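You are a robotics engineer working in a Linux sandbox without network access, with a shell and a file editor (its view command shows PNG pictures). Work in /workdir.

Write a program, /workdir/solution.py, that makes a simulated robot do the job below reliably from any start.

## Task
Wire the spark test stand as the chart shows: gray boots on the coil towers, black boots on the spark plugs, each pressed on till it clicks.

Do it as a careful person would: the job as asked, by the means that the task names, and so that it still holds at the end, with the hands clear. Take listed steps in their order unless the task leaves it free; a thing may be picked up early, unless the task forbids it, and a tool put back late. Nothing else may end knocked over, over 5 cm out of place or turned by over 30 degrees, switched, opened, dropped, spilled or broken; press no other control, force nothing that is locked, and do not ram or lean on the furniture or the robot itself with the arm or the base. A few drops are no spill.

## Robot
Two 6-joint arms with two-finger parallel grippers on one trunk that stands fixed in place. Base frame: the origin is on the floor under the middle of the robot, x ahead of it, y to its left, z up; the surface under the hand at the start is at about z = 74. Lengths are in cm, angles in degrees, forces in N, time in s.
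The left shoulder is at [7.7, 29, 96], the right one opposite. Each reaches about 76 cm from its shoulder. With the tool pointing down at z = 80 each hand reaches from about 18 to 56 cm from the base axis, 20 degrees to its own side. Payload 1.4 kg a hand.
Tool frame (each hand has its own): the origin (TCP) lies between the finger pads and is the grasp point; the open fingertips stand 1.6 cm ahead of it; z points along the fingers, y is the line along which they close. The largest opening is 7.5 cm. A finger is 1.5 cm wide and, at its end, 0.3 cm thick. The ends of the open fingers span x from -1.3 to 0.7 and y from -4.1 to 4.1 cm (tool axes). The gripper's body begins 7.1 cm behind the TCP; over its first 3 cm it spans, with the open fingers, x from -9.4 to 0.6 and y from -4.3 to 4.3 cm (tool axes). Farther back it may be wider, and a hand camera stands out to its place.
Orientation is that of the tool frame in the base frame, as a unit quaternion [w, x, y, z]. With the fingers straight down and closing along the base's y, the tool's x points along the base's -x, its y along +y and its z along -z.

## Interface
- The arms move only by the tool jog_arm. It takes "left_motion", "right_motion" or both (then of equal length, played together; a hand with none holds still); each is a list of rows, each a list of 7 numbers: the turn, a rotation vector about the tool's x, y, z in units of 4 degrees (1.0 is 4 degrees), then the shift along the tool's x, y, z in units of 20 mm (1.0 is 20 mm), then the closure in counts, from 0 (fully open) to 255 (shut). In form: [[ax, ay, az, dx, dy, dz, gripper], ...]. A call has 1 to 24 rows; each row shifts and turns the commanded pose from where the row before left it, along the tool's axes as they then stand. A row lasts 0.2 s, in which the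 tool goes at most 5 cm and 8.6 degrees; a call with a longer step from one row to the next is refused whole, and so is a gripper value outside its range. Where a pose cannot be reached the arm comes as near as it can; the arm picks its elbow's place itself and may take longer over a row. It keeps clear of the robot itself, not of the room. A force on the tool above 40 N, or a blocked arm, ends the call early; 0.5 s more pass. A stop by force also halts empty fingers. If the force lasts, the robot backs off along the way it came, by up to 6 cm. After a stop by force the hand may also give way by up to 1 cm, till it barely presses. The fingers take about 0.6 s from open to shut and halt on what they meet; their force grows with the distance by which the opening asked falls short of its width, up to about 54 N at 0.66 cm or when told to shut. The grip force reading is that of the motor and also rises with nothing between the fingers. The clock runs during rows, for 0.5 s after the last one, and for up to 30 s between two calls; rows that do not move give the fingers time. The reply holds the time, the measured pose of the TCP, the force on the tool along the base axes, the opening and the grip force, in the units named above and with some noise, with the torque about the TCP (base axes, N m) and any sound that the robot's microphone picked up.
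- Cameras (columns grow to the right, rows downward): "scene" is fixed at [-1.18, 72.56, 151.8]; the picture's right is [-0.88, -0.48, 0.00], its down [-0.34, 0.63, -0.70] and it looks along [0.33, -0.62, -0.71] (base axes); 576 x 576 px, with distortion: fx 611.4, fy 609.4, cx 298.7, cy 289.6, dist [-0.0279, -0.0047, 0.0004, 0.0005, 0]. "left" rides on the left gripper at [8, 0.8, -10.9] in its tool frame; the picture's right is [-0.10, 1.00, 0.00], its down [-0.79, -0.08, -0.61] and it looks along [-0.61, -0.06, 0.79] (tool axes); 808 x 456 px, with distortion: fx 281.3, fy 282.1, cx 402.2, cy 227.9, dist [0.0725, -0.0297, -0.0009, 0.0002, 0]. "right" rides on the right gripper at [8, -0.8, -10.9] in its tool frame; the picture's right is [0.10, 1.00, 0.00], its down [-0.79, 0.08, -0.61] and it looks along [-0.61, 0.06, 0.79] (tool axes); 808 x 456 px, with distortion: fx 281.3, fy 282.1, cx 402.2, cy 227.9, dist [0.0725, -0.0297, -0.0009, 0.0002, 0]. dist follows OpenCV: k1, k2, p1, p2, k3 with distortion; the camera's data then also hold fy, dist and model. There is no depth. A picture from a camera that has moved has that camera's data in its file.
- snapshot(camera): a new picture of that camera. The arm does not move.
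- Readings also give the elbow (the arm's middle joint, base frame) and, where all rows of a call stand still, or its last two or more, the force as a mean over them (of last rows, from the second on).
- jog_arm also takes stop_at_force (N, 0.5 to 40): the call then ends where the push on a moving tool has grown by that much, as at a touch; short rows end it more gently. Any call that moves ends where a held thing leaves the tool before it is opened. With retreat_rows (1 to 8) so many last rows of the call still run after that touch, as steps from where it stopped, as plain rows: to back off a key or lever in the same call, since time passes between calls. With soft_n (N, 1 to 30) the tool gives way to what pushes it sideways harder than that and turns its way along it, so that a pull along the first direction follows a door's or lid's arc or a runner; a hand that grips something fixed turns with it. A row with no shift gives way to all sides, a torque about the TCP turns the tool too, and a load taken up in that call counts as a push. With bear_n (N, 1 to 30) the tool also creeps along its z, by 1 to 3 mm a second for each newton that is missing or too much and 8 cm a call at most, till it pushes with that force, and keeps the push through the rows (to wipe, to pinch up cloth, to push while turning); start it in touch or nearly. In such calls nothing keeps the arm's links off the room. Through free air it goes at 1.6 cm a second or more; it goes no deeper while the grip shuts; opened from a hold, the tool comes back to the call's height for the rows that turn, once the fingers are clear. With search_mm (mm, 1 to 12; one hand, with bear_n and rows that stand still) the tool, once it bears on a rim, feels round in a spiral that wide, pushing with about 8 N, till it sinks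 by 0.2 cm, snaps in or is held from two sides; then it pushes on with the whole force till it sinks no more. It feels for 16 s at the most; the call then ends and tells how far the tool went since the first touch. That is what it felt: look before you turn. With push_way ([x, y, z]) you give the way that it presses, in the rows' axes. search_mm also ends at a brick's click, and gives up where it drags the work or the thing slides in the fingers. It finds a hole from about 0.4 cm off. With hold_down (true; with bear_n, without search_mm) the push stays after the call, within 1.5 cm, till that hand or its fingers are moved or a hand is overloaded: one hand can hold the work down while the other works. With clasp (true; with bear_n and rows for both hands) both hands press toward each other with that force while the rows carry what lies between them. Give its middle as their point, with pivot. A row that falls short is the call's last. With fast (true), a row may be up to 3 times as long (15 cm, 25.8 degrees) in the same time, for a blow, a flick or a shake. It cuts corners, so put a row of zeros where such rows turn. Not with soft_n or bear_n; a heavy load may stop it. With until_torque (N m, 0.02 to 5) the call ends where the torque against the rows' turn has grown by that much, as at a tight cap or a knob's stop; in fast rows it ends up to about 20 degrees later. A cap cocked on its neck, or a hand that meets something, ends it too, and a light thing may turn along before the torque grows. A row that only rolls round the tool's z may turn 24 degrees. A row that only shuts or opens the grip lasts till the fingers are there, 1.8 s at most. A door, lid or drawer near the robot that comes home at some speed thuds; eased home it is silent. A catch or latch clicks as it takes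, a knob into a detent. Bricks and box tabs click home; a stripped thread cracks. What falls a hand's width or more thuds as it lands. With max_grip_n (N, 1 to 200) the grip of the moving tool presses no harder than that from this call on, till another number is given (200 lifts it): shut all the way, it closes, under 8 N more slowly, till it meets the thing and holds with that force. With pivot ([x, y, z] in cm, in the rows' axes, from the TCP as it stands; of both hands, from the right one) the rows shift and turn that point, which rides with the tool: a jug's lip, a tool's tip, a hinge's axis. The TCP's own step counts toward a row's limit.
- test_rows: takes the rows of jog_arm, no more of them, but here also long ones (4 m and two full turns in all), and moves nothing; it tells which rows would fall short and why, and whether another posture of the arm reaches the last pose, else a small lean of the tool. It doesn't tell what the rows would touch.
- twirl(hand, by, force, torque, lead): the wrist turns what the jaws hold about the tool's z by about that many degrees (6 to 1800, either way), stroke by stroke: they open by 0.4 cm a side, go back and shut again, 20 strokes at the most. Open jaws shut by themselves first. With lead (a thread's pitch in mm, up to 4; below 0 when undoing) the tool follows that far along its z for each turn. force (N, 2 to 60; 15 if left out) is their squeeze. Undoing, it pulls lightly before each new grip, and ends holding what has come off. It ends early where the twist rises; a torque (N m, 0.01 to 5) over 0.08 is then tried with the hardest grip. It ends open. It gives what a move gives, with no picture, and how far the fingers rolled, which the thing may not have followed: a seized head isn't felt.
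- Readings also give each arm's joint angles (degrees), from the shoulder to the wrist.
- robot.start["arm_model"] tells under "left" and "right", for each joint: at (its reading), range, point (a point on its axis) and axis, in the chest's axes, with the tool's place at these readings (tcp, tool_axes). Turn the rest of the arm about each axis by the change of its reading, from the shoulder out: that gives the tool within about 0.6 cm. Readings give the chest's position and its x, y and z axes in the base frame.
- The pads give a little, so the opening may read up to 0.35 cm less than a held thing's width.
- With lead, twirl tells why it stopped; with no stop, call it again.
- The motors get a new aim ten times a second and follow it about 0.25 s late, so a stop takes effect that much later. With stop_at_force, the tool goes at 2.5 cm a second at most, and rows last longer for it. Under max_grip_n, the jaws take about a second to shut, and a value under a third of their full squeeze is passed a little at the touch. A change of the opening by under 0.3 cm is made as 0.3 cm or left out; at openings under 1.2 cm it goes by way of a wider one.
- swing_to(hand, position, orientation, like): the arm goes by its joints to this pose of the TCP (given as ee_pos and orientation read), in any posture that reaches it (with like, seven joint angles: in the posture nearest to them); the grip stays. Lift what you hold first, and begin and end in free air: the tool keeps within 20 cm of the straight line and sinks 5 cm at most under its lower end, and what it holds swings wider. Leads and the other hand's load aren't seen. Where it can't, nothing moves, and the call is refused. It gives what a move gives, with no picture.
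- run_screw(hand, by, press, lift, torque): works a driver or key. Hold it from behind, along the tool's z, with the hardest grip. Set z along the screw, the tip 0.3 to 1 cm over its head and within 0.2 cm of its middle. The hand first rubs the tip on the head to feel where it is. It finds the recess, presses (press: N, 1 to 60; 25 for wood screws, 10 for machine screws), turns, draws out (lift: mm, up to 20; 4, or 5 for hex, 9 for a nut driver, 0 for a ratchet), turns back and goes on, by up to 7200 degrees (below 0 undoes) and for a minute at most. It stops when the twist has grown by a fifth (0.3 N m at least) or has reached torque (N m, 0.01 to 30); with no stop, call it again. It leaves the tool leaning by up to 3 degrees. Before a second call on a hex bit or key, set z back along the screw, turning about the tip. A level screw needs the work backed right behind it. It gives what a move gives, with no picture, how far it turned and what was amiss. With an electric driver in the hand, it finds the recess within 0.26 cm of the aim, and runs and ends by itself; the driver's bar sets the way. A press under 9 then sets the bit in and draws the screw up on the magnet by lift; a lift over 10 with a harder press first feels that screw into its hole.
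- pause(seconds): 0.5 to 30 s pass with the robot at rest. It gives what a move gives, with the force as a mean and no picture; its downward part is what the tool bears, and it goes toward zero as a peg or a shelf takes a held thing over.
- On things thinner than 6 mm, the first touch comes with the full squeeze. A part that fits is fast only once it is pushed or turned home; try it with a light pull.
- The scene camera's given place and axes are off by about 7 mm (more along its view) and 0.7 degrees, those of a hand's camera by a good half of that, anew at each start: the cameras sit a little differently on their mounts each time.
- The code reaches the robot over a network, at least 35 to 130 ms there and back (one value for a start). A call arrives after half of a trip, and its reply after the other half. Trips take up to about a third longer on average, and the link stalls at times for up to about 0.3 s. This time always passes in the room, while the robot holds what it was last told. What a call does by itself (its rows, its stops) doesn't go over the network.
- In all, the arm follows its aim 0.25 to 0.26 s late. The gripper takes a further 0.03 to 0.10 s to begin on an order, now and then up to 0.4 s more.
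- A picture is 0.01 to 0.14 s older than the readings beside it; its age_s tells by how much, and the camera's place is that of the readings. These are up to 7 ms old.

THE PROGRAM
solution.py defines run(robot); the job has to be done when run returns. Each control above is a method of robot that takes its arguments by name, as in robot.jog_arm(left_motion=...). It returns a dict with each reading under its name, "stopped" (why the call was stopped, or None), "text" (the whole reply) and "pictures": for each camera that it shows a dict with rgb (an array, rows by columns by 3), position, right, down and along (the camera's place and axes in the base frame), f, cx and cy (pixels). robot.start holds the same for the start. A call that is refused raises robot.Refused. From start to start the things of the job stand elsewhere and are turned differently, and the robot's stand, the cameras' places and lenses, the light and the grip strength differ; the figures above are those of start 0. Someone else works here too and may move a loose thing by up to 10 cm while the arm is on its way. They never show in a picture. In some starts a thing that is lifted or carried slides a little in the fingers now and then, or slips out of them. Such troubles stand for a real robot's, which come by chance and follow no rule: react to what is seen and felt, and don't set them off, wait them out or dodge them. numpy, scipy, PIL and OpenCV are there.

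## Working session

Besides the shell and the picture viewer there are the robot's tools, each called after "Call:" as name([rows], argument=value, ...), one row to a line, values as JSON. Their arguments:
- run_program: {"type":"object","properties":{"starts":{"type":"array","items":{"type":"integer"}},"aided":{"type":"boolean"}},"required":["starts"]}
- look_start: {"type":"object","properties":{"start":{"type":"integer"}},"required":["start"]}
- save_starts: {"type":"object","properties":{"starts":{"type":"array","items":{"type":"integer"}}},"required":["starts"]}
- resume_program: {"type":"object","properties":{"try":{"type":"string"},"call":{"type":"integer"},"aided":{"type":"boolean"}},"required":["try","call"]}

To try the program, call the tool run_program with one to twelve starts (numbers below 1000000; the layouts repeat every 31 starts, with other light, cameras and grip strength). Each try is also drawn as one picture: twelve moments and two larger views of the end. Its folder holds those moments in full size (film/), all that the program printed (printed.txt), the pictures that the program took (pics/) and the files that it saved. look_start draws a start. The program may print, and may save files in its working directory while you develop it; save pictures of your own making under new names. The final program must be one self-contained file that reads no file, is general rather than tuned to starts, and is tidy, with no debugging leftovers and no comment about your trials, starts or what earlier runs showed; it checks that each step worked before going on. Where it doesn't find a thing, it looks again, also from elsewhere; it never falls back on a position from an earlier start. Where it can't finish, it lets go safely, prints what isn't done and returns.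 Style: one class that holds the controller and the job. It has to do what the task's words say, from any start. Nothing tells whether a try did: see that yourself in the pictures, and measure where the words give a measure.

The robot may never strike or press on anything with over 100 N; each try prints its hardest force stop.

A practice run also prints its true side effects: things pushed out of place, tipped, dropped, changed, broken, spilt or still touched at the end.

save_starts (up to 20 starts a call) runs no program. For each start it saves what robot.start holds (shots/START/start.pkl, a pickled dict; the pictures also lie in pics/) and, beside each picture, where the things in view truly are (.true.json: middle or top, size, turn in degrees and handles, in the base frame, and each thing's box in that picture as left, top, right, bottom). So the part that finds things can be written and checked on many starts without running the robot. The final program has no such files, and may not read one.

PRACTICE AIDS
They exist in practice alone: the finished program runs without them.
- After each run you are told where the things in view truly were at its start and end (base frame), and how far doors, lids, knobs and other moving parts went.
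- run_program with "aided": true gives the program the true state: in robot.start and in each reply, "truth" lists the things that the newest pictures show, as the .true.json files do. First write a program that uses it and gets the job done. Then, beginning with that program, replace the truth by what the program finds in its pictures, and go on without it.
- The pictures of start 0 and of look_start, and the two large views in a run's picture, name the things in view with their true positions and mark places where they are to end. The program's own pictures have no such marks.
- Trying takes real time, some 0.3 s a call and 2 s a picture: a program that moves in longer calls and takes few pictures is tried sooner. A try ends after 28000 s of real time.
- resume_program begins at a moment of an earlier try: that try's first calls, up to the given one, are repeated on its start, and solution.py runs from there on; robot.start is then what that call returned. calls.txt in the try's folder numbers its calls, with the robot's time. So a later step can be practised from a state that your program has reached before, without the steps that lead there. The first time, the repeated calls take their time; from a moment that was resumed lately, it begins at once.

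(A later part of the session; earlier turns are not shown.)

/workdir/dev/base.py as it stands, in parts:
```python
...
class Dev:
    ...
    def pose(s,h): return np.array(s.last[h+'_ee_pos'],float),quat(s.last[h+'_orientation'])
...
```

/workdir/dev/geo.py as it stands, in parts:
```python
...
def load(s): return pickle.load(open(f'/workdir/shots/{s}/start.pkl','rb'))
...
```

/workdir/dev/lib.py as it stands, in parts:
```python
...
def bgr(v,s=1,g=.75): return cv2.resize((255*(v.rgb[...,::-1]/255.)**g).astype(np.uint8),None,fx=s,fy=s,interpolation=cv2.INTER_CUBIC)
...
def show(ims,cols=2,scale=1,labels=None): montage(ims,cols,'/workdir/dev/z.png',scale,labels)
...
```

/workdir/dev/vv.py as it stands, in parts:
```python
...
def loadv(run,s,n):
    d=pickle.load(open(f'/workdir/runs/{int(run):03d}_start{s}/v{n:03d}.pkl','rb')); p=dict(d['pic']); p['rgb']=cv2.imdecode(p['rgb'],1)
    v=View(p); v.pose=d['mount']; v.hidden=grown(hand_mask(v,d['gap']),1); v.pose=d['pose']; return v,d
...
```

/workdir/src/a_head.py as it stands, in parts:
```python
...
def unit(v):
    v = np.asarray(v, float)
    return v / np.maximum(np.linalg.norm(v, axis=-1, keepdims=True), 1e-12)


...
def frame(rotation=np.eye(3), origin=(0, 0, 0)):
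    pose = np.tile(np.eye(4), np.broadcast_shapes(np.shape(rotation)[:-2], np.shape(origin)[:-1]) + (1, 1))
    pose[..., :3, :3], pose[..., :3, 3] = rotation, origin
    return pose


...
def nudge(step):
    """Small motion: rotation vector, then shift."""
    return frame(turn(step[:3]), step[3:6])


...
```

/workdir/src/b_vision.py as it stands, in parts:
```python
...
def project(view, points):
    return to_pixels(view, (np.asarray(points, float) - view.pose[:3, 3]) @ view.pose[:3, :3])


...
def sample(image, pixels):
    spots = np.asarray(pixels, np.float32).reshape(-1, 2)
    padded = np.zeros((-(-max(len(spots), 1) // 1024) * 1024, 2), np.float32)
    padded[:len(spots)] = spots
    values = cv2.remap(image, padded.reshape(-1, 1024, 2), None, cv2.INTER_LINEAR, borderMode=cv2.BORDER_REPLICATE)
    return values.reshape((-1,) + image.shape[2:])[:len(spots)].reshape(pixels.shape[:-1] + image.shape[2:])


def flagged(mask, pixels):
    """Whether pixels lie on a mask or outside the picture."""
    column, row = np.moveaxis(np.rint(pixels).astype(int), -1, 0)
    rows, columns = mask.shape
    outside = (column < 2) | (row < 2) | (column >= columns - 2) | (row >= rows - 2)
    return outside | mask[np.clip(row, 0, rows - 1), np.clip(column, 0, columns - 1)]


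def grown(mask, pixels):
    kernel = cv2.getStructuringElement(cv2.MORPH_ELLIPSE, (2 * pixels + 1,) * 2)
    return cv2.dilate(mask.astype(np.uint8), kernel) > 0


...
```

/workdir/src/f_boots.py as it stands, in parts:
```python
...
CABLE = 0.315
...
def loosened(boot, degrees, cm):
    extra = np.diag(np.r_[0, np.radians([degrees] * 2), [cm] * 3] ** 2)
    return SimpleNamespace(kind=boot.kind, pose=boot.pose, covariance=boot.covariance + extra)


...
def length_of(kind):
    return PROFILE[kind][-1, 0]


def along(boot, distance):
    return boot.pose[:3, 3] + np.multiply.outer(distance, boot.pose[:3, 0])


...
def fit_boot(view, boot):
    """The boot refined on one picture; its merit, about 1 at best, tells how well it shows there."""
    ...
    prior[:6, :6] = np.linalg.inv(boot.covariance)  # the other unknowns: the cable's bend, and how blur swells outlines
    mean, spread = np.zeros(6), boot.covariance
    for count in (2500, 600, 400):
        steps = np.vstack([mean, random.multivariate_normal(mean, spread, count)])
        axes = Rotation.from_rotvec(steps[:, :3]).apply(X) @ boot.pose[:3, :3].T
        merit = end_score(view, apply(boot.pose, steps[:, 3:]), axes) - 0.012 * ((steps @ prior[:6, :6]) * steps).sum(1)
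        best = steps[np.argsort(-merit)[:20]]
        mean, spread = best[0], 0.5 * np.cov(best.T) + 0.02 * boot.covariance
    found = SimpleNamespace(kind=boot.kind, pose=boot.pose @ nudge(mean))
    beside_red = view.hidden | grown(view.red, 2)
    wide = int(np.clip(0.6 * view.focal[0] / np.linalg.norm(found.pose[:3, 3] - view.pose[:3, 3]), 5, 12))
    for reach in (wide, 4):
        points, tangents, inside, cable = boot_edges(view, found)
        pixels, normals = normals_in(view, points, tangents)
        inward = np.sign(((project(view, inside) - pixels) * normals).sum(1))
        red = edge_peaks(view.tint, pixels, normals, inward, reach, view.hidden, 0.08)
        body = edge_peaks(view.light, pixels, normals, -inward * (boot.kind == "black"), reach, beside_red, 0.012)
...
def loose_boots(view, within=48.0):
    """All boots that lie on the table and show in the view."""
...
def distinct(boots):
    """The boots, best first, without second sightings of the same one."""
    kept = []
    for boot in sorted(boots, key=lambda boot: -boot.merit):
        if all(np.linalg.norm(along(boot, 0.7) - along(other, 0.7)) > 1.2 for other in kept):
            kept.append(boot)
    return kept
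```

Call:
run_program(starts=[0,2,7,9,12,16,18,21,25,26,27,30], aided=true)

```text
start 0: the program ran to its end; ended at 55 s after 30 calls; force stops 0; side effects: none; picture: runs/019_start0/film.png
truly, at the start (base frame, cm): red ignition lead middle [35.6, 47.1, 74.8]; gray boot middle [29.0, 37.8, 75.0], turned 159.0 degrees; black boot middle [41.0, 36.8, 75.0], turned -153.0 degrees; red ignition lead middle [23.7, -25.0, 74.5]; gray boot middle [28.2, -15.9, 75.0], turned -18.0 degrees; black boot middle [31.8, -18.2, 74.9], turned 16.0 degrees; red ignition lead middle [33.8, 34.5, 74.5]; gray boot middle [29.6, 25.3, 75.0], turned 8.0 degrees; black boot middle [33.9, 23.9, 74.9], turned 2.0 degrees; red ignition lead middle [34.1, -30.3, 74.8]; gray boot middle [34.5, -20.2, 75.1], turned -85.0 degrees; black boot middle [30.1, -20.6, 76.1], turned -91.0 degrees; red ignition lead middle [42.6, 41.7, 74.5]; gray boot middle [45.4, 32.1, 75.1], turned 102.0 degrees; black boot middle [49.4, 33.7, 74.9], turned -158.0 degrees; red ignition lead middle [44.9, -23.4, 74.5]
truly, at the end (base frame, cm): red ignition lead middle [35.6, 47.1, 74.8]; gray boot middle [29.0, 37.8, 75.0], turned 159.0 degrees; black boot middle [41.0, 36.8, 75.0], turned -153.0 degrees; red ignition lead middle [23.7, -25.0, 74.5]; gray boot middle [28.2, -15.9, 75.0], turned -18.0 degrees; black boot middle [31.8, -18.2, 74.9], turned 16.0 degrees; red ignition lead middle [33.8, 34.5, 74.5]; gray boot middle [29.6, 25.3, 75.0], turned 8.0 degrees; black boot middle [33.9, 23.9, 74.9], turned 2.0 degrees; red ignition lead middle [34.1, -30.3, 74.8]; gray boot middle [34.5, -20.2, 75.1], turned -85.0 degrees; black boot middle [30.1, -20.6, 76.1], turned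 -91.0 degrees; red ignition lead middle [42.6, 41.7, 74.5]; black boot middle [49.4, 33.7, 74.9], turned -158.0 degrees; red ignition lead middle [44.9, -23.4, 74.5]; gray boot middle [46.6, -13.3, 75.0], turned 13.0 degrees
op None t 54.9 real 76 {}

start 2: the program ran to its end; ended at 54 s after 31 calls; force stops 0; side effects: none; picture: runs/019_start2/film.png
truly, at the start (base frame, cm): red ignition lead middle [36.8, 38.7, 74.5]; gray boot middle [34.7, 28.8, 75.0], turned 7.0 degrees; black boot middle [39.1, 28.4, 74.9], turned 10.0 degrees; red ignition lead middle [36.6, -25.0, 74.5]; gray boot middle [32.1, -16.0, 75.0], turned 29.0 degrees; black boot middle [36.2, -14.4, 74.9], turned 51.0 degrees; red ignition lead middle [33.3, 26.5, 75.0]; gray boot middle [29.9, 16.9, 75.1], turned 149.0 degrees; black boot middle [34.3, 16.2, 74.9], turned 166.0 degrees; red ignition lead middle [48.8, -32.8, 75.1]; gray boot middle [41.8, -25.6, 75.2], turned -63.0 degrees; black boot middle [44.3, -23.3, 75.0], turned -54.0 degrees; red ignition lead middle [56.2, 39.4, 74.5]; gray boot middle [49.7, 31.6, 75.0], turned -2.0 degrees; black boot middle [53.4, 29.2, 74.9], turned 79.0 degrees; red ignition lead middle [56.2, -21.1, 74.7]
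truly, at the end (base frame, cm): red ignition lead middle [36.8, 38.7, 74.5]; gray boot middle [34.7, 28.8, 75.0], turned 7.0 degrees; black boot middle [39.1, 28.4, 74.9], turned 10.0 degrees; red ignition lead middle [36.6, -25.0, 74.5]; gray boot middle [32.1, -16.0, 75.0], turned 29.0 degrees; black boot middle [36.2, -14.4, 74.9], turned 51.0 degrees; red ignition lead middle [33.3, 26.5, 75.0]; gray boot middle [29.9, 16.9, 75.1], turned 149.0 degrees; black boot middle [34.3, 16.2, 74.9], turned 166.0 degrees; red ignition lead middle [48.8, -32.8, 75.1]; gray boot middle [41.8, -25.6, 75.2], turned -63.0 degrees; black boot middle [44.3, -23.3, 75.0], turned -54.0 degrees; red ignition lead middle [56.2, 39.4, 74.5]; gray boot middle [49.7, 31.6, 75.0], turned -2.0 degrees; black boot middle [53.4, 29.2, 74.9], turned 79.0 degrees; red ignition lead middle [56.2, -21.1, 74.7]
op None t 54.3 real 79 {}

start 7: the program ran to its end; ended at 57 s after 31 calls; force stops 0; side effects: none; picture: runs/019_start7/film.png
truly, at the start (base frame, cm): red ignition lead middle [39.3, 27.5, 75.1]; gray boot middle [33.9, 18.9, 75.1], turned 128.0 degrees; black boot middle [38.0, 17.1, 74.9], turned 146.0 degrees; red ignition lead middle [37.3, -23.2, 74.5]; gray boot middle [31.1, -15.7, 75.0], turned 52.0 degrees; black boot middle [34.4, -12.8, 74.9], turned 90.0 degrees; red ignition lead middle [39.8, 38.7, 74.5]; gray boot middle [40.7, 28.6, 75.1], turned 60.0 degrees; black boot middle [45.1, 29.5, 74.9], turned 106.0 degrees; red ignition lead middle [42.8, -36.6, 74.5]; gray boot middle [42.3, -26.6, 75.0], turned 165.0 degrees; black boot middle [46.7, -26.8, 74.9], turned 15.0 degrees; red ignition lead middle [48.0, 33.5, 74.5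]; gray boot middle [50.9, 23.8, 75.0], turned 57.0 degrees; black boot middle [55.0, 25.5, 74.9], turned 75.0 degrees; red ignition lead middle [60.0, -28.5, 74.5]
truly, at the end (base frame, cm): red ignition lead middle [39.3, 27.5, 75.1]; gray boot middle [33.9, 18.9, 75.1], turned 128.0 degrees; black boot middle [38.0, 17.1, 74.9], turned 146.0 degrees; red ignition lead middle [37.3, -23.2, 74.5]; gray boot middle [31.1, -15.7, 75.0], turned 52.0 degrees; black boot middle [34.4, -12.8, 74.9], turned 90.0 degrees; red ignition lead middle [39.8, 38.7, 74.5]; gray boot middle [40.7, 28.6, 75.1], turned 60.0 degrees; black boot middle [45.1, 29.5, 74.9], turned 106.0 degrees; red ignition lead middle [42.8, -36.6, 74.5]; gray boot middle [42.3, -26.6, 75.0], turned 165.0 degrees; black boot middle [46.7, -26.8, 74.9], turned 15.0 degrees; red ignition lead middle [48.0, 33.5, 74.5]; gray boot middle [50.9, 23.8, 75.0], turned 57.0 degrees; black boot middle [55.0, 25.5, 74.9], turned 75.0 degrees; red ignition lead middle [60.0, -28.5, 74.5]
op None t 56.7 real 83 {}

start 9: the program ran to its end; ended at 52 s after 31 calls; force stops 0; side effects: none; picture: runs/019_start9/film.png
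truly, at the start (base frame, cm): red ignition lead middle [33.1, 27.9, 74.5]; gray boot middle [35.1, 18.0, 75.0], turned 50.0 degrees; black boot middle [39.3, 19.4, 74.9], turned 130.0 degrees; red ignition lead middle [37.6, -30.6, 76.3]; gray boot middle [35.3, -21.2, 75.1], turned 11.0 degrees; black boot middle [37.1, -20.3, 75.4], turned 2.0 degrees; red ignition lead middle [50.5, 38.9, 74.5]; gray boot middle [47.1, 29.4, 75.0], turned 19.0 degrees; black boot middle [51.4, 28.4, 74.9], turned 100.0 degrees; red ignition lead middle [40.9, -23.0, 74.5]; gray boot middle [38.9, -13.0, 75.0], turned 32.0 degrees; black boot middle [43.3, -12.7, 74.9], turned 32.0 degrees; red ignition lead middle [61.7, 33.3, 74.5]; gray boot middle [60.8, 23.2, 75.0], turned 32.0 degrees; black boot middle [65.3, 23.3, 74.9], turned 117.0 degrees; red ignition lead middle [55.6, -28.8, 74.5]
truly, at the end (base frame, cm): red ignition lead middle [33.1, 27.9, 74.5]; gray boot middle [35.1, 18.0, 75.0], turned 50.0 degrees; black boot middle [39.3, 19.4, 74.9], turned 130.0 degrees; red ignition lead middle [37.6, -30.6, 76.3]; gray boot middle [35.3, -21.2, 75.1], turned 11.0 degrees; black boot middle [37.1, -20.3, 75.4], turned 2.0 degrees; red ignition lead middle [50.5, 38.9, 74.5]; gray boot middle [47.1, 29.4, 75.0], turned 19.0 degrees; black boot middle [51.4, 28.4, 74.9], turned 100.0 degrees; red ignition lead middle [40.9, -23.0, 74.5]; gray boot middle [38.9, -13.0, 75.0], turned 32.0 degrees; black boot middle [43.3, -12.7, 74.9], turned 32.0 degrees; red ignition lead middle [61.7, 33.3, 74.5]; gray boot middle [60.8, 23.2, 75.0], turned 32.0 degrees; black boot middle [65.3, 23.3, 74.9], turned 117.0 degrees; red ignition lead middle [55.6, -28.8, 74.5]
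op None t 52.2 real 82 {}

start 12: the program ran to its end; ended at 56 s after 31 calls; force stops 0; side effects: none; picture: runs/019_start12/film.png
truly, at the start (base frame, cm): red ignition lead middle [32.8, 26.2, 74.5]; gray boot middle [30.6, 17.9, 75.0], turned -4.0 degrees; black boot middle [32.9, 15.2, 74.9], turned 156.0 degrees; red ignition lead middle [27.6, -29.2, 74.5]; gray boot middle [25.4, -19.4, 75.0], turned 17.0 degrees; black boot middle [29.8, -18.9, 74.9], turned 25.0 degrees; red ignition lead middle [38.4, 38.7, 74.5]; gray boot middle [35.6, 29.0, 75.0], turned 15.0 degrees; black boot middle [40.0, 28.2, 74.9], turned 133.0 degrees; red ignition lead middle [37.2, -35.2, 74.5]; gray boot middle [36.7, -25.1, 75.0], turned 8.0 degrees; black boot middle [41.1, -25.3, 74.9], turned 16.0 degrees; red ignition lead middle [64.4, 25.4, 74.8]; gray boot middle [57.0, 18.8, 75.0], turned 142.0 degrees; black boot middle [58.6, 16.9, 74.9], turned 129.0 degrees; red ignition lead middle [51.8, -28.7, 74.5]
truly, at the end (base frame, cm): red ignition lead middle [32.8, 26.2, 74.5]; gray boot middle [30.6, 17.9, 75.0], turned -4.0 degrees; black boot middle [32.9, 15.2, 74.9], turned 156.0 degrees; red ignition lead middle [27.6, -29.2, 74.5]; gray boot middle [25.4, -19.4, 75.0], turned 17.0 degrees; black boot middle [29.8, -18.9, 74.9], turned 25.0 degrees; red ignition lead middle [38.4, 38.7, 74.5]; gray boot middle [35.6, 29.0, 75.0], turned 15.0 degrees; black boot middle [40.0, 28.2, 74.9], turned 133.0 degrees; red ignition lead middle [37.2, -35.2, 74.5]; gray boot middle [36.7, -25.1, 75.0], turned 8.0 degrees; black boot middle [41.1, -25.3, 74.9], turned 16.0 degrees; red ignition lead middle [64.4, 25.4, 74.8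]; gray boot middle [57.0, 18.8, 75.0], turned 142.0 degrees; black boot middle [58.6, 16.9, 74.9], turned 129.0 degrees; red ignition lead middle [51.8, -28.7, 74.5]
op None t 55.9 real 82 {}

start 16: the program ran to its end; ended at 52 s after 30 calls; force stops 0; side effects: none; picture: runs/019_start16/film.png
truly, at the start (base frame, cm): red ignition lead middle [27.8, 46.6, 74.5]; gray boot middle [21.0, 39.2, 75.1], turned 2.0 degrees; black boot middle [22.8, 37.7, 74.9], turned -41.0 degrees; red ignition lead middle [24.5, -31.1, 74.5]; gray boot middle [23.5, -21.0, 75.1], turned 124.0 degrees; black boot middle [28.0, -21.1, 74.9], turned 74.0 degrees; red ignition lead middle [37.1, 41.6, 74.9]; gray boot middle [37.1, 31.9, 75.0], turned -8.0 degrees; black boot middle [39.3, 31.8, 74.9], turned -4.0 degrees; red ignition lead middle [25.7, -18.5, 75.1]; gray boot middle [22.7, -9.1, 75.1], turned 94.0 degrees; black boot middle [27.1, -8.2, 74.9], turned 156.0 degrees; red ignition lead middle [46.4, 35.0, 74.5]; gray boot middle [47.5, 26.7, 75.0], turned 2.0 degrees; black boot middle [51.9, 25.8, 74.9], turned 154.0 degrees; red ignition lead middle [44.2, -22.9, 74.5]
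truly, at the end (base frame, cm): red ignition lead middle [27.8, 46.6, 74.5]; gray boot middle [21.0, 39.2, 75.1], turned 2.0 degrees; black boot middle [22.8, 37.7, 74.9], turned -41.0 degrees; red ignition lead middle [24.5, -31.1, 74.5]; gray boot middle [23.5, -21.0, 75.1], turned 124.0 degrees; black boot middle [28.0, -21.1, 74.9], turned 74.0 degrees; red ignition lead middle [37.1, 41.6, 74.9]; gray boot middle [37.1, 31.9, 75.0], turned -8.0 degrees; black boot middle [39.3, 31.8, 74.9], turned -4.0 degrees; red ignition lead middle [25.7, -18.5, 75.1]; gray boot middle [22.7, -9.1, 75.1], turned 94.0 degrees; black boot middle [27.1, -8.2, 74.9], turned 156.0 degrees; red ignition lead middle [46.4, 35.0, 74.5]; gray boot middle [47.5, 26.7, 75.0], turned 2.0 degrees; black boot middle [51.9, 25.8, 74.9], turned 154.0 degrees; red ignition lead middle [44.2, -22.9, 74.5]
op None t 52.2 real 80 {}

start 18: the program ran to its end; ended at 56 s after 31 calls; force stops 0; side effects: none; picture: runs/019_start18/film.png
truly, at the start (base frame, cm): red ignition lead middle [26.5, 37.0, 74.5]; gray boot middle [23.3, 27.4, 75.0], turned 20.0 degrees; black boot middle [27.6, 26.5, 74.9], turned 101.0 degrees; red ignition lead middle [32.9, -32.0, 74.5]; gray boot middle [28.3, -22.9, 75.0], turned 48.0 degrees; black boot middle [31.7, -21.7, 74.9], turned -161.0 degrees; red ignition lead middle [34.5, 24.1, 74.5]; gray boot middle [27.6, 16.7, 75.0], turned -5.0 degrees; black boot middle [31.2, 14.0, 74.9], turned 76.0 degrees; red ignition lead middle [46.3, -35.8, 75.0]; gray boot middle [45.0, -26.1, 75.8], turned -15.0 degrees; black boot middle [43.2, -25.9, 74.8], turned 6.0 degrees; red ignition lead middle [52.4, 35.2, 74.5];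 gray boot middle [46.0, 27.3, 75.0], turned 2.0 degrees; black boot middle [49.7, 24.9, 74.9], turned 2.0 degrees; red ignition lead middle [48.6, -34.0, 75.1]
truly, at the end (base frame, cm): red ignition lead middle [26.5, 37.0, 74.5]; gray boot middle [23.3, 27.4, 75.0], turned 20.0 degrees; black boot middle [27.6, 26.5, 74.9], turned 101.0 degrees; red ignition lead middle [32.9, -32.0, 74.5]; gray boot middle [28.3, -22.9, 75.0], turned 48.0 degrees; black boot middle [31.7, -21.7, 74.9], turned -161.0 degrees; red ignition lead middle [34.5, 24.1, 74.5]; gray boot middle [27.6, 16.7, 75.0], turned -5.0 degrees; black boot middle [31.2, 14.0, 74.9], turned 76.0 degrees; red ignition lead middle [46.3, -35.8, 75.0]; gray boot middle [45.0, -26.1, 75.8], turned -15.0 degrees; black boot middle [43.2, -25.9, 74.8], turned 6.0 degrees; red ignition lead middle [52.4, 35.2, 74.5]; gray boot middle [46.0, 27.3, 75.0], turned 2.0 degrees; black boot middle [49.7, 24.9, 74.9], turned 2.0 degrees; red ignition lead middle [48.6, -34.0, 75.1]
op None t 56.0 real 82 {}

start 21: the program ran to its end; ended at 54 s after 30 calls; force stops 0; side effects: none; picture: runs/019_start21/film.png
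truly, at the start (base frame, cm): red ignition lead middle [32.3, 44.8, 74.7]; gray boot middle [25.6, 37.0, 75.0], turned 146.0 degrees; black boot middle [30.7, 34.3, 75.0], turned -120.0 degrees; red ignition lead middle [29.1, -26.1, 74.5]; gray boot middle [25.2, -16.8, 75.0], turned 27.0 degrees; black boot middle [29.4, -15.5, 74.9], turned 35.0 degrees; red ignition lead middle [36.2, 41.1, 74.8]; gray boot middle [36.1, 31.0, 75.0], turned -169.0 degrees; black boot middle [39.6, 31.2, 74.9], turned -172.0 degrees; red ignition lead middle [33.5, -15.3, 74.5]; gray boot middle [28.7, -6.4, 75.0], turned 33.0 degrees; black boot middle [32.8, -4.8, 74.9], turned 41.0 degrees; red ignition lead middle [48.9, 44.6, 74.5]; gray boot middle [47.3, 34.7, 75.0], turned 29.0 degrees; black boot middle [51.7, 34.4, 74.9], turned 110.0 degrees; red ignition lead middle [43.6, -25.3, 74.5]
truly, at the end (base frame, cm): red ignition lead middle [32.3, 44.8, 74.7]; gray boot middle [25.6, 37.0, 75.0], turned 146.0 degrees; black boot middle [30.7, 34.3, 75.0], turned -120.0 degrees; red ignition lead middle [29.1, -26.1, 74.5]; gray boot middle [25.2, -16.8, 75.0], turned 27.0 degrees; black boot middle [29.4, -15.5, 74.9], turned 35.0 degrees; red ignition lead middle [36.2, 41.1, 74.8]; gray boot middle [36.1, 31.0, 75.0], turned -169.0 degrees; black boot middle [39.6, 31.2, 74.9], turned -172.0 degrees; red ignition lead middle [33.5, -15.3, 74.5]; gray boot middle [28.7, -6.4, 75.0], turned 33.0 degrees; black boot middle [32.8, -4.8, 74.9], turned 41.0 degrees; red ignition lead middle [48.9, 44.6, 74.5]; gray boot middle [47.3, 34.7, 75.0], turned 29.0 degrees; black boot middle [51.7, 34.4, 74.9], turned 110.0 degrees; red ignition lead middle [43.6, -25.3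, 74.5]
op None t 53.7 real 83 {}

start 25: the program ran to its end; ended at 52 s after 31 calls; force stops 0; side effects: none; picture: runs/019_start25/film.png
truly, at the start (base frame, cm): red ignition lead middle [27.2, 39.2, 74.6]; gray boot middle [24.1, 28.7, 75.0], turned 178.0 degrees; black boot middle [33.7, 30.0, 75.0], turned -76.0 degrees; red ignition lead middle [22.2, -30.1, 74.5]; gray boot middle [21.2, -20.0, 75.0], turned 10.0 degrees; black boot middle [25.6, -20.1, 74.9], turned 18.0 degrees; red ignition lead middle [48.8, 20.7, 74.8]; gray boot middle [45.3, 11.9, 75.1], turned 155.0 degrees; black boot middle [49.7, 10.9, 74.9], turned 172.0 degrees; red ignition lead middle [30.5, -36.2, 74.5]; gray boot middle [32.5, -26.2, 75.0], turned -6.0 degrees; black boot middle [36.7, -27.5, 74.9], turned 1.0 degrees; red ignition lead middle [30.6, 32.7, 74.5]; gray boot middle [35.2, 22.9, 75.0], turned 47.0 degrees; black boot middle [41.9, 30.8, 74.9], turned -118.0 degrees; red ignition lead middle [46.3, -27.6, 74.5]
truly, at the end (base frame, cm): red ignition lead middle [27.2, 39.2, 74.6]; gray boot middle [24.1, 28.7, 75.0], turned 178.0 degrees; black boot middle [33.7, 30.0, 75.0], turned -76.0 degrees; red ignition lead middle [22.2, -30.1, 74.5]; gray boot middle [21.2, -20.0, 75.0], turned 10.0 degrees; black boot middle [25.6, -20.1, 74.9], turned 18.0 degrees; red ignition lead middle [48.8, 20.7, 74.8]; gray boot middle [45.3, 11.9, 75.1], turned 155.0 degrees; black boot middle [49.7, 10.9, 74.9], turned 172.0 degrees; red ignition lead middle [30.5, -36.2, 74.5]; gray boot middle [32.5, -26.2, 75.0], turned -6.0 degrees; black boot middle [36.7, -27.5, 74.9], turned 1.0 degrees; red ignition lead middle [30.6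, 32.7, 74.5]; gray boot middle [35.2, 22.9, 75.0], turned 47.0 degrees; black boot middle [41.9, 30.8, 74.9], turned -118.0 degrees; red ignition lead middle [46.3, -27.6, 74.5]
op None t 52.4 real 80 {}

start 26: the program ran to its end; ended at 54 s after 31 calls; force stops 0; side effects: none; picture: runs/019_start26/film.png
truly, at the start (base frame, cm): red ignition lead middle [26.4, 30.0, 74.5]; gray boot middle [28.5, 20.2, 75.0], turned 51.0 degrees; black boot middle [32.7, 21.6, 74.9], turned 26.0 degrees; red ignition lead middle [26.4, -43.2, 74.5]; gray boot middle [28.3, -33.3, 75.0], turned -6.0 degrees; black boot middle [32.5, -34.6, 74.9], turned 2.0 degrees; red ignition lead middle [32.9, 17.4, 75.0]; gray boot middle [26.6, 10.4, 75.1], turned 110.0 degrees; black boot middle [31.0, 10.6, 74.9], turned -169.0 degrees; red ignition lead middle [38.6, -44.0, 74.5]; gray boot middle [37.4, -33.9, 75.0], turned 12.0 degrees; black boot middle [41.9, -33.9, 74.9], turned 19.0 degrees; red ignition lead middle [55.1, 21.0, 74.5]; gray boot middle [51.8, 11.4, 75.0], turned 31.0 degrees; black boot middle [58.2, 10.6, 74.9], turned 175.0 degrees; red ignition lead middle [50.5, -42.1, 74.5]
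truly, at the end (base frame, cm): red ignition lead middle [26.4, 30.0, 74.5]; gray boot middle [28.5, 20.2, 75.0], turned 51.0 degrees; black boot middle [32.7, 21.6, 74.9], turned 26.0 degrees; red ignition lead middle [26.4, -43.2, 74.5]; gray boot middle [28.3, -33.3, 75.0], turned -6.0 degrees; black boot middle [32.5, -34.6, 74.9], turned 2.0 degrees; red ignition lead middle [32.9, 17.4, 75.0]; gray boot middle [26.6, 10.4, 75.1], turned 110.0 degrees; black boot middle [31.0, 10.6, 74.9], turned -169.0 degrees; red ignition lead middle [38.6, -44.0, 74.5]; gray boot middle [37.4, -33.9, 75.0], turned 12.0 degrees; black boot middle [41.9, -33.9, 74.9], turned 19.0 degrees; red ignition lead middle [55.1, 21.0, 74.5]; gray boot middle [51.8, 11.4, 75.0], turned 31.0 degrees; black boot middle [58.2, 10.6, 74.9], turned 175.0 degrees; red ignition lead middle [50.5, -42.1, 74.5]
op None t 53.9 real 82 {}

start 27: the program ran to its end; ended at 57 s after 31 calls; force stops 0; side effects: none; picture: runs/019_start27/film.png
truly, at the start (base frame, cm): red ignition lead middle [21.8, 24.8, 74.5]; gray boot middle [23.7, 14.9, 75.0], turned -168.0 degrees; black boot middle [28.0, 16.2, 74.9], turned -158.0 degrees; red ignition lead middle [26.8, -38.6, 74.5]; gray boot middle [25.4, -28.6, 75.0], turned 13.0 degrees; black boot middle [29.9, -28.5, 74.9], turned 20.0 degrees; red ignition lead middle [35.8, 30.9, 74.5]; gray boot middle [36.2, 20.8, 75.0], turned 40.0 degrees; black boot middle [40.5, 21.5, 74.9], turned 121.0 degrees; red ignition lead middle [41.5, -39.3, 74.9]; gray boot middle [35.4, -32.2, 75.1], turned 17.0 degrees; black boot middle [36.6, -30.2, 74.9], turned 25.0 degrees; red ignition lead middle [57.5, 25.4, 74.5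]; gray boot middle [59.4, 17.3, 75.0], turned 4.0 degrees; black boot middle [63.8, 16.7, 74.9], turned 172.0 degrees; red ignition lead middle [43.9, -39.4, 75.4]
truly, at the end (base frame, cm): red ignition lead middle [21.8, 24.8, 74.5]; black boot middle [28.0, 16.2, 74.9], turned -158.0 degrees; red ignition lead middle [26.8, -38.6, 74.5]; gray boot middle [25.4, -28.6, 75.0], turned 13.0 degrees; black boot middle [29.9, -28.5, 74.9], turned 20.0 degrees; red ignition lead middle [35.8, 30.9, 74.5]; black boot middle [40.5, 21.5, 74.9], turned 121.0 degrees; red ignition lead middle [41.5, -39.3, 74.9]; gray boot middle [35.4, -32.2, 75.1], turned 17.0 degrees; black boot middle [36.6, -30.2, 74.9], turned 25.0 degrees; red ignition lead middle [57.5, 25.4, 74.5]; gray boot middle [59.4, 17.3, 75.0], turned 4.0 degrees; black boot middle [63.8, 16.7, 74.9], turned 172.0 degrees; red ignition lead middle [43.9, -39.4, 75.4]; gray boot middle [46.5, -30.2, 75.0], turned -22.0 degrees; black boot middle [48.7, -30.4, 75.0], turned -23.0 degrees
op None t 56.6 real 87 {}

start 30: the program ran to its end; ended at 51 s after 28 calls; force stops 0; side effects: none; picture: runs/019_start30/film.png
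truly, at the start (base frame, cm): red ignition lead middle [24.6, 30.6, 74.5]; gray boot middle [25.8, 20.6, 75.0], turned 45.0 degrees; black boot middle [30.2, 21.6, 74.9], turned -170.0 degrees; red ignition lead middle [33.2, -40.0, 74.5]; gray boot middle [27.3, -31.8, 75.0], turned 42.0 degrees; black boot middle [31.2, -29.6, 74.9], turned 35.0 degrees; red ignition lead middle [34.6, 19.6, 74.5]; gray boot middle [28.7, 11.2, 75.0], turned -2.0 degrees; black boot middle [32.7, 9.4, 74.9], turned 76.0 degrees; red ignition lead middle [30.7, -31.1, 74.7]; gray boot middle [25.2, -22.2, 75.1], turned 40.0 degrees; black boot middle [29.6, -21.3, 74.9], turned 21.0 degrees; red ignition lead middle [53.6, 30.7, 74.7]; gray boot middle [44.4, 26.1, 75.2], turned -119.0 degrees; black boot middle [48.7, 20.9, 74.9], turned -11.0 degrees; red ignition lead middle [57.3, -31.4, 75.8]
truly, at the end (base frame, cm): red ignition lead middle [24.6, 30.6, 74.5]; gray boot middle [25.8, 20.6, 75.0], turned 45.0 degrees; black boot middle [30.2, 21.6, 74.9], turned -170.0 degrees; red ignition lead middle [33.2, -40.0, 74.5]; gray boot middle [27.3, -31.8, 75.0], turned 42.0 degrees; black boot middle [31.2, -29.6, 74.9], turned 35.0 degrees; red ignition lead middle [34.6, 19.6, 74.5]; gray boot middle [28.7, 11.2, 75.0], turned -2.0 degrees; black boot middle [32.7, 9.4, 74.9], turned 76.0 degrees; red ignition lead middle [30.7, -31.1, 74.7]; gray boot middle [25.2, -22.2, 75.1], turned 40.0 degrees; black boot middle [29.6, -21.3, 74.9], turned 21.0 degrees; red ignition lead middle [53.6, 30.7, 74.7]; gray boot middle [44.4, 26.1, 75.2], turned -119.0 degrees; black boot middle [48.7, 20.9, 74.9], turned -11.0 degrees; red ignition lead middle [57.3, -31.4, 75.8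]
op None t 50.8 real 72 {}
```

```bash
cd /workdir/dev; cat > bird.py <<'E'
from vv import *
def bird(views,side,k=7,z=.5,xr=(32,-18),yr=(52,6)):
    xs,ys=np.arange(xr[0],xr[1],-1/k),side*np.arange(yr[0],yr[1],-1/k)[::side]; P=np.stack([*np.meshgrid(xs,ys,indexing='ij'),np.full((len(xs),len(ys)),z)],-1)
    out=np.zeros(P.shape,np.uint8); best=np.full(P.shape[:2],1e9)
    for v in views:
        px=project(v,P); d=np.linalg.norm(P-v.pose[:3,3],axis=-1); d[flagged(grown(v.hidden,3),px)]=1e9
        c=cv2.remap(bgr(v),px[...,0].astype(np.float32),px[...,1].astype(np.float32),cv2.INTER_LINEAR); u=d<best; out[u]=c[u]; best[u]=d[u]
    return out,lambda p:np.stack([(ys[0]-np.asarray(p)[...,1])*k,(xs[0]-np.asarray(p)[...,0])*k],-1)
def sides(run,s):
    L=[loadv(run,s,n) for n in range(5,13)]
    return {1:L[:4],-1:L[4:]}
if __name__=='__main__':
    ims=[];lab=[]
    for s in (0,2,7,9,12,16,18,21,25,26,27,30):
        for side,L in sides(19,s).items():
            ims.append(bird([v for v,d in L],side,5.6)[0]); lab.append(f'{s}'+'RL'[side>0]); print(s,side,[(round(d['share'],2)) for v,d in L],end=';')
    show(ims,6,1,lab)
E
python bird.py
```

```text
0 1 [0.86, 0.93, 0.97, 0];0 -1 [0.72, 0.92, 0.73, 0];2 1 [0.88, 0.89, 0, 0];2 -1 [0.72, 0.74, 0, 0];7 1 [0.91, 0.93, 1.0, 0];7 -1 [0.72, 0.92, 1.0, 0.97];9 1 [0.85, 0.95, 0, 0];9 -1 [0.72, 0.88, 0, 0];12 1 [0.77, 0.94, 1.0, 0];12 -1 [0.65, 0.91, 0.89, 0];16 1 [0.86, 0.93, 0, 0];16 -1 [0.71, 0.91, 0.76, 0];18 1 [0.82, 0.97, 1.0, 0];18 -1 [0.69, 0.9, 0.92, 0];21 1 [0.8, 0.85, 0, 0.92];21 -1 [0.73, 0.91, 0.8, 0];25 1 [0.82, 0.93, 0, 0];25 -1 [0.75, 0.92, 0.83, 0];26 1 [0.87, 0.92, 1.0, 0];26 -1 [0.8, 0.98, 0, 0];27 1 [0.83, 0.91, 1.0, 0];27 -1 [0.69, 0.94, 0.84, 0];30 1 [0.85, 0.9, 1.0, 1.0];30 -1 [0.72, 0.95, 0.82, 0];
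```

View /workdir/dev/z.png

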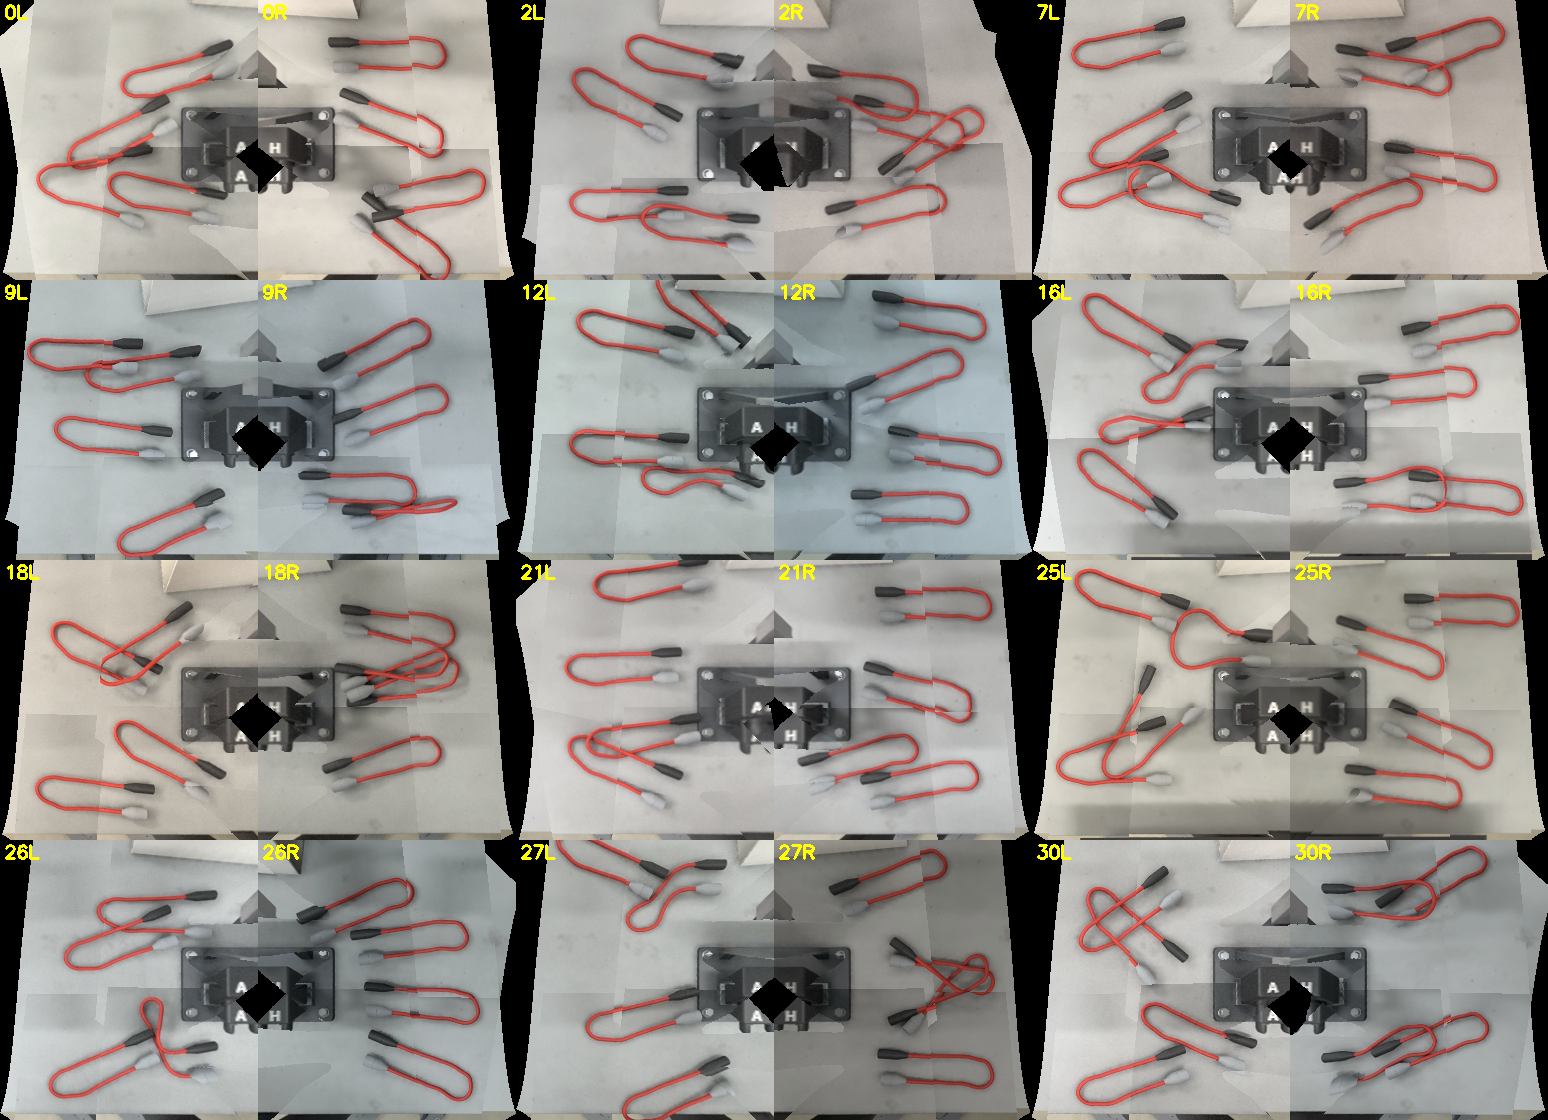

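```bash
cd /workdir; cat > src/f_cables.py <<'E'


# ------------------------------------------------------------------ cables

CABLE_LENGTH, STEP = 29.6, 0.8


def align(views):
    """Shift each view a little, so that the cables on the table fall on those in the views before it."""
    middle = np.mean([view.pose[:3, 3] for view in views], axis=0) * [1, 0.9, 0] + 0.5 * Z
    grid = middle + 0.125 * np.stack([*np.mgrid[-230:230, -230:230], np.zeros((460, 460))], axis=-1)
    total = None
    for view in views:
        shown = cv2.GaussianBlur(np.float32(view.red & ~view.hidden), (0, 0), 1.5)
        shown[[0, -1]] = shown[:, [0, -1]] = 0
        if total is not None:
            match = cv2.matchTemplate(total, sample(shown, project(view, grid[12:-12, 12:-12])), cv2.TM_CCORR)
            shifts = np.moveaxis(np.mgrid[-12:13, -12:13], 0, -1).reshape(-1, 2) * 0.125
            best = ((match.ravel() + 100) * (1 - 0.04 * (shifts ** 2).sum(axis=1))).argmax()
            view.pose = frame(origin=[*shifts[best], 0]) @ view.pose
        total = sample(shown, project(view, grid)) + (0 if total is None else total)


def triangulated(boot, views):
    """A boot from one view, placed along its line of sight by the others."""
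    sight = np.r_[0, 0, 0, unit(boot.eye - along(boot, 0.0)) @ boot.pose[:3, :3]]
    found, merits = copy(boot), [boot.merit]
    found.covariance = boot.covariance + 0.8 * np.outer(sight, sight)
    for view in sorted(views, key=lambda view: -np.linalg.norm(view.pose[:3, 3] - boot.eye)):
        if np.linalg.norm(view.pose[:3, 3] - boot.eye) > 4 and not flagged(view.hidden, project(view, along(found, 0.0))):
            again = fit_boot(view, loosened(found, 2, 0.1))
            merits.append(again.merit)
            if again.merit > 0.6:
                found = again
    found.merit = np.mean(sorted(merits)[-2:])
    return found


def off_cable(view, points):
    """From 0 for points on the middle of a cable in the picture to 1 for points clear of all red."""
    if not hasattr(view, "inset"):
        inside, outside = (cv2.distanceTransform(np.uint8(mask), cv2.DIST_L2, 5) for mask in (view.red, ~view.red))
        view.inset = cv2.GaussianBlur(inside - outside, (0, 0), 0.8)
    pixels, depth = project(view, points), (points - view.pose[:3, 3]) @ view.pose[:3, 2]
    miss = np.clip((CABLE - sample(view.inset, pixels) * depth / view.focal[0]) / 0.6, 0, 1)
    return np.where(flagged(view.hidden, pixels), 0.3, miss ** 1.5)


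def trace(views, boot, ends):
    """Points along a boot's cable, by a beam search that favours gentle bends and stopping at one of some ends."""
    random, count = np.random.default_rng(0), round(CABLE_LENGTH / STEP)
    paths = along(boot, 0.0) + random.normal(0, [0.1, 0.1, 0.25], (60, 1, 3))
    ways, costs = np.tile(-boot.pose[:3, 0], (60, 1)), np.zeros(60)
    for k in range(count):
        parent = np.repeat(np.arange(len(costs)), 3000 // len(costs))
        supple = 0.16 + 0.2 * np.exp(-((k + 0.5 - count / 2) * STEP / 4) ** 4)
        swerve = random.normal(0, [1.3, 1.3, 0.8], (len(parent), 3)) * random.uniform(0.2, 1.3, (len(parent), 1))
        way = unit(ways[parent] + supple * swerve)
        points = paths[parent, -1] + STEP * way
        cost = (costs[parent] + 0.15 * ((way - ways[parent]) ** 2 @ [1, 1, 2.5]) / supple ** 2
                + 2 * np.mean([off_cable(view, points) for view in views], axis=0)
                + 0.02 * points[:, 2] + 3 * np.minimum(points[:, 2], 0) ** 2)
        if k == count - 1 and len(ends):
            cost += np.minimum(np.linalg.norm(points[:, None] - ends, axis=2).min(axis=1), 3) ** 2 / 2
        order = np.argsort(cost)
        cells = np.rint(np.c_[points * 2.5, way * 3])[order]
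        keep = order[np.sort(np.unique(cells, axis=0, return_index=True)[1])[:200]]
        paths, ways, costs = np.concatenate([paths[parent[keep]], points[keep, None]], axis=1), way[keep], cost[keep]
    return paths[0], costs[0]
E
python - <<'E'
p='/workdir/src/f_boots.py'; s=open(p).read()
s=s.replace("found = SimpleNamespace(kind=boot.kind, pose=boot.pose @ nudge(mean))","found = SimpleNamespace(kind=boot.kind, pose=boot.pose @ nudge(mean), eye=view.pose[:3, 3])")
open(p,'w').write(s)
E
cat > dev/t25.py <<'E'
from bird import *
import multiprocessing as mp
def job(a):
    s,side=a; L=sides(19,s)[side]; views=[v for v,d in L]; t=time.time(); p0=[v.pose[:3,3].copy() for v in views]
    align(views); t1=time.time()
    boots=distinct([b for v in views for b in loose_boots(v,42)]); t2=time.time()
    boots=distinct([triangulated(b,views) for b in boots]); t3=time.time()
    for b in boots: b.cable,b.cost=trace(views,b,np.array([along(o,0.0) for o in boots if o.kind!=b.kind]))
    t4=time.time()
    return s,side,boots,[v.pose for v in views],(np.array([v.pose[:2,3]-p[:2] for v,p in zip(views,p0)])[1:].ravel(),np.diff([t,t1,t2,t3,t4]))
if __name__=='__main__':
    with mp.Pool(2) as P: R=P.map(job,[(s,side) for s in (0,2,7,9,12,16,18,21,25,26,27,30) for side in (1,-1)])
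    pickle.dump(R,open('traces.pkl','wb'))
    for s,side,boots,poses,x in R: print(s,'RL'[side>0],sum(b.kind=='gray' for b in boots),sum(b.kind=='black' for b in boots),x[0],x[1].round(1),np.array([b.cost for b in boots]).round())
E
cat > dev/t26.py <<'E'
from bird import *
R=pickle.load(open('traces.pkl','rb')); ims=[];lab=[]; want=sys.argv[1].split(',') if len(sys.argv)>1 else None
for s,side,boots,poses,x in R:
    name=f'{s}'+'RL'[side>0]
    if want and name not in want: continue
    views=[v for v,d in sides(19,s)[side]]
    for v,p in zip(views,poses): v.pose=p
    im,f=bird(views,side,8.4 if want else 5.6,yr=(52,10 if want else 6)); im=(im*.6+60).astype(np.uint8)
    for b in sorted(boots,key=lambda b:b.kind):
        cv2.line(im,*[tuple(f(along(b,d)).astype(int)) for d in (0.,length_of(b.kind))],(255,255,255) if b.kind=='gray' else (0,0,0),2)
    segs=[(p[2]+q[2],p,q) for b in boots if b.kind=='gray' or not any(o.kind=='gray' and np.linalg.norm(o.cable[-1]-b.cable[0])<1.5 for o in boots) for p,q in zip(b.cable,b.cable[1:])]
    for z,p,q in sorted(segs,key=lambda a:a[0]):
        c=cv2.applyColorMap(np.uint8([[np.clip(z/2/2.5*255,0,255)]]),cv2.COLORMAP_JET)[0,0].tolist(); cv2.line(im,tuple(f(p).astype(int)),tuple(f(q).astype(int)),c,2)
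    for b in boots:
        if b.kind=='gray' and hasattr(b,'burden'): cv2.putText(im,f'{b.burden:.1f}',tuple(f(along(b,6.)).astype(int)),0,.45,(0,255,0),1)
    ims.append(im); lab.append(name)
show(ims,4 if want else 6,1,lab)
E
cd dev; time python t25.py; python t26.py
```

```text
0 L 4 4 [ 0.   -0.12  0.   -0.25  0.12 -0.25] [0.2 7.9 0.2 1.3] [21. 11.  9. 18. 13. 12.  8. 17.]
0 R 4 4 [ 0.    0.12 -0.75  0.   -0.12  0.12] [0.1 6.7 0.4 1.3] [21. 15. 15. 14. 18. 11. 18. 11.]
2 L 4 4 [ 0.   -0.12 -0.12  0.12  0.12 -0.38] [0.1 8.2 0.2 1.4] [13. 16. 12. 16. 11. 13. 14. 11.]
2 R 6 4 [0.12 0.25 0.   0.38 0.12 0.38] [0.1 7.3 0.3 1.7] [23. 15. 18. 14. 12. 12.  9. 10. 31. 43.]
7 L 5 4 [ 0.25 -0.12  0.25  0.    0.12 -0.12] [0.2 9.9 0.4 2.2] [18. 12. 15. 19. 19. 18. 11. 19. 24.]
7 R 4 4 [-0.12  0.12 -0.12  0.25  0.    0.25] [0.2 8.4 0.3 1.3] [21. 14. 16. 10. 16. 17. 12. 15.]
9 L 4 4 [ 0.   -0.12 -0.12  0.    0.   -0.38] [0.1 6.8 0.3 1.2] [14. 15. 13. 20. 22. 15. 12. 22.]
9 R 4 4 [ 0.    0.   -0.12  0.    0.12  0.25] [0.1 5.7 0.3 1.7] [12. 17. 10. 17. 17. 13. 25. 24.]
12 L 5 4 [-0.12  0.12 -0.12  0.12  0.   -0.25] [0.2 6.2 0.3 1.8] [16. 24. 17. 19. 16. 20. 19. 34. 17.]
12 R 4 4 [ 0.12  0.    0.12 -0.12  0.38  0.25] [0.1 3.9 0.3 1.2] [16. 18. 23. 19. 19. 19. 16. 15.]
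16 L 4 4 [ 0.   -0.25  0.   -0.25  0.   -0.25] [0.1 7.5 0.3 1.3] [16. 18. 16. 16. 15. 12. 16. 16.]
16 R 5 3 [ 0.25  0.   -0.5  -0.5  -0.12  0.  ] [0.1 6.9 0.3 1.7] [15. 22. 22. 12. 11. 22. 18. 21.]
18 L 6 4 [ 0.12  0.12  0.25  0.25  0.   -0.25] [0.2 9.3 0.5 2.1] [23. 16. 11. 14. 10. 13. 18. 16. 22. 22.]
18 R 6 4 [ 0.12  0.   -0.62  0.   -0.13  0.25] [0.2 7.6 0.6 2. ] [11. 14. 17. 13. 16. 19. 14. 15. 14. 16.]
21 L 4 4 [ 0.12 -0.5   0.12 -0.5   0.12 -0.25] [0.2 7.8 0.3 1.5] [16. 15. 16. 22. 15. 16. 15. 14.]
21 R 4 4 [ 0.    0.12 -0.75 -0.12  0.    0.  ] [0.1 7.2 0.3 1.6] [16. 13. 22. 16. 14. 11. 18. 12.]
25 L 4 4 [ 0.12  0.    0.25 -0.12  0.5  -0.38] [0.2 8.2 0.3 1.6] [17. 15. 20. 19. 21. 14. 16. 15.]
25 R 4 4 [ 0.12  0.38 -0.62  0.25  0.    0.62] [0.1 6.4 0.4 1.5] [16. 10. 22. 22. 13. 11. 11. 15.]
26 L 5 4 [0.   0.   0.   0.   0.12 0.  ] [0.2 8.7 0.4 1.8] [15. 14. 15. 15. 12. 15. 13. 30. 35.]
26 R 4 4 [ 0.12 -0.25 -0.12 -0.25  0.12  0.25] [0.1 5.1 0.4 1.6] [18. 17. 18. 19. 17. 13. 24. 17.]
27 L 4 4 [ 0.   -0.12  0.12 -0.25  0.12 -0.38] [0.2 7.7 0.3 2. ] [16. 11. 23. 23. 14. 15. 12. 12.]
27 R 4 4 [ 0.   -0.12 -0.75 -0.12 -0.25  0.38] [0.1 7.1 0.3 1.4] [16. 15. 13. 16. 15. 20. 24. 16.]
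30 L 5 4 [ 0.    0.12  0.    0.    0.   -0.12] [0.1 9.7 0.3 1.8] [15. 15. 17. 17. 17. 11. 15. 17. 11.]
30 R 4 4 [ 0.25 -0.12 -0.5  -0.38  0.25  0.12] [0.2 8.9 0.3 1.6] [15. 12. 15. 11. 11. 16. 10. 14.]
real	1m58.103s
user	3m49.680s
sys	0m0.661s
```

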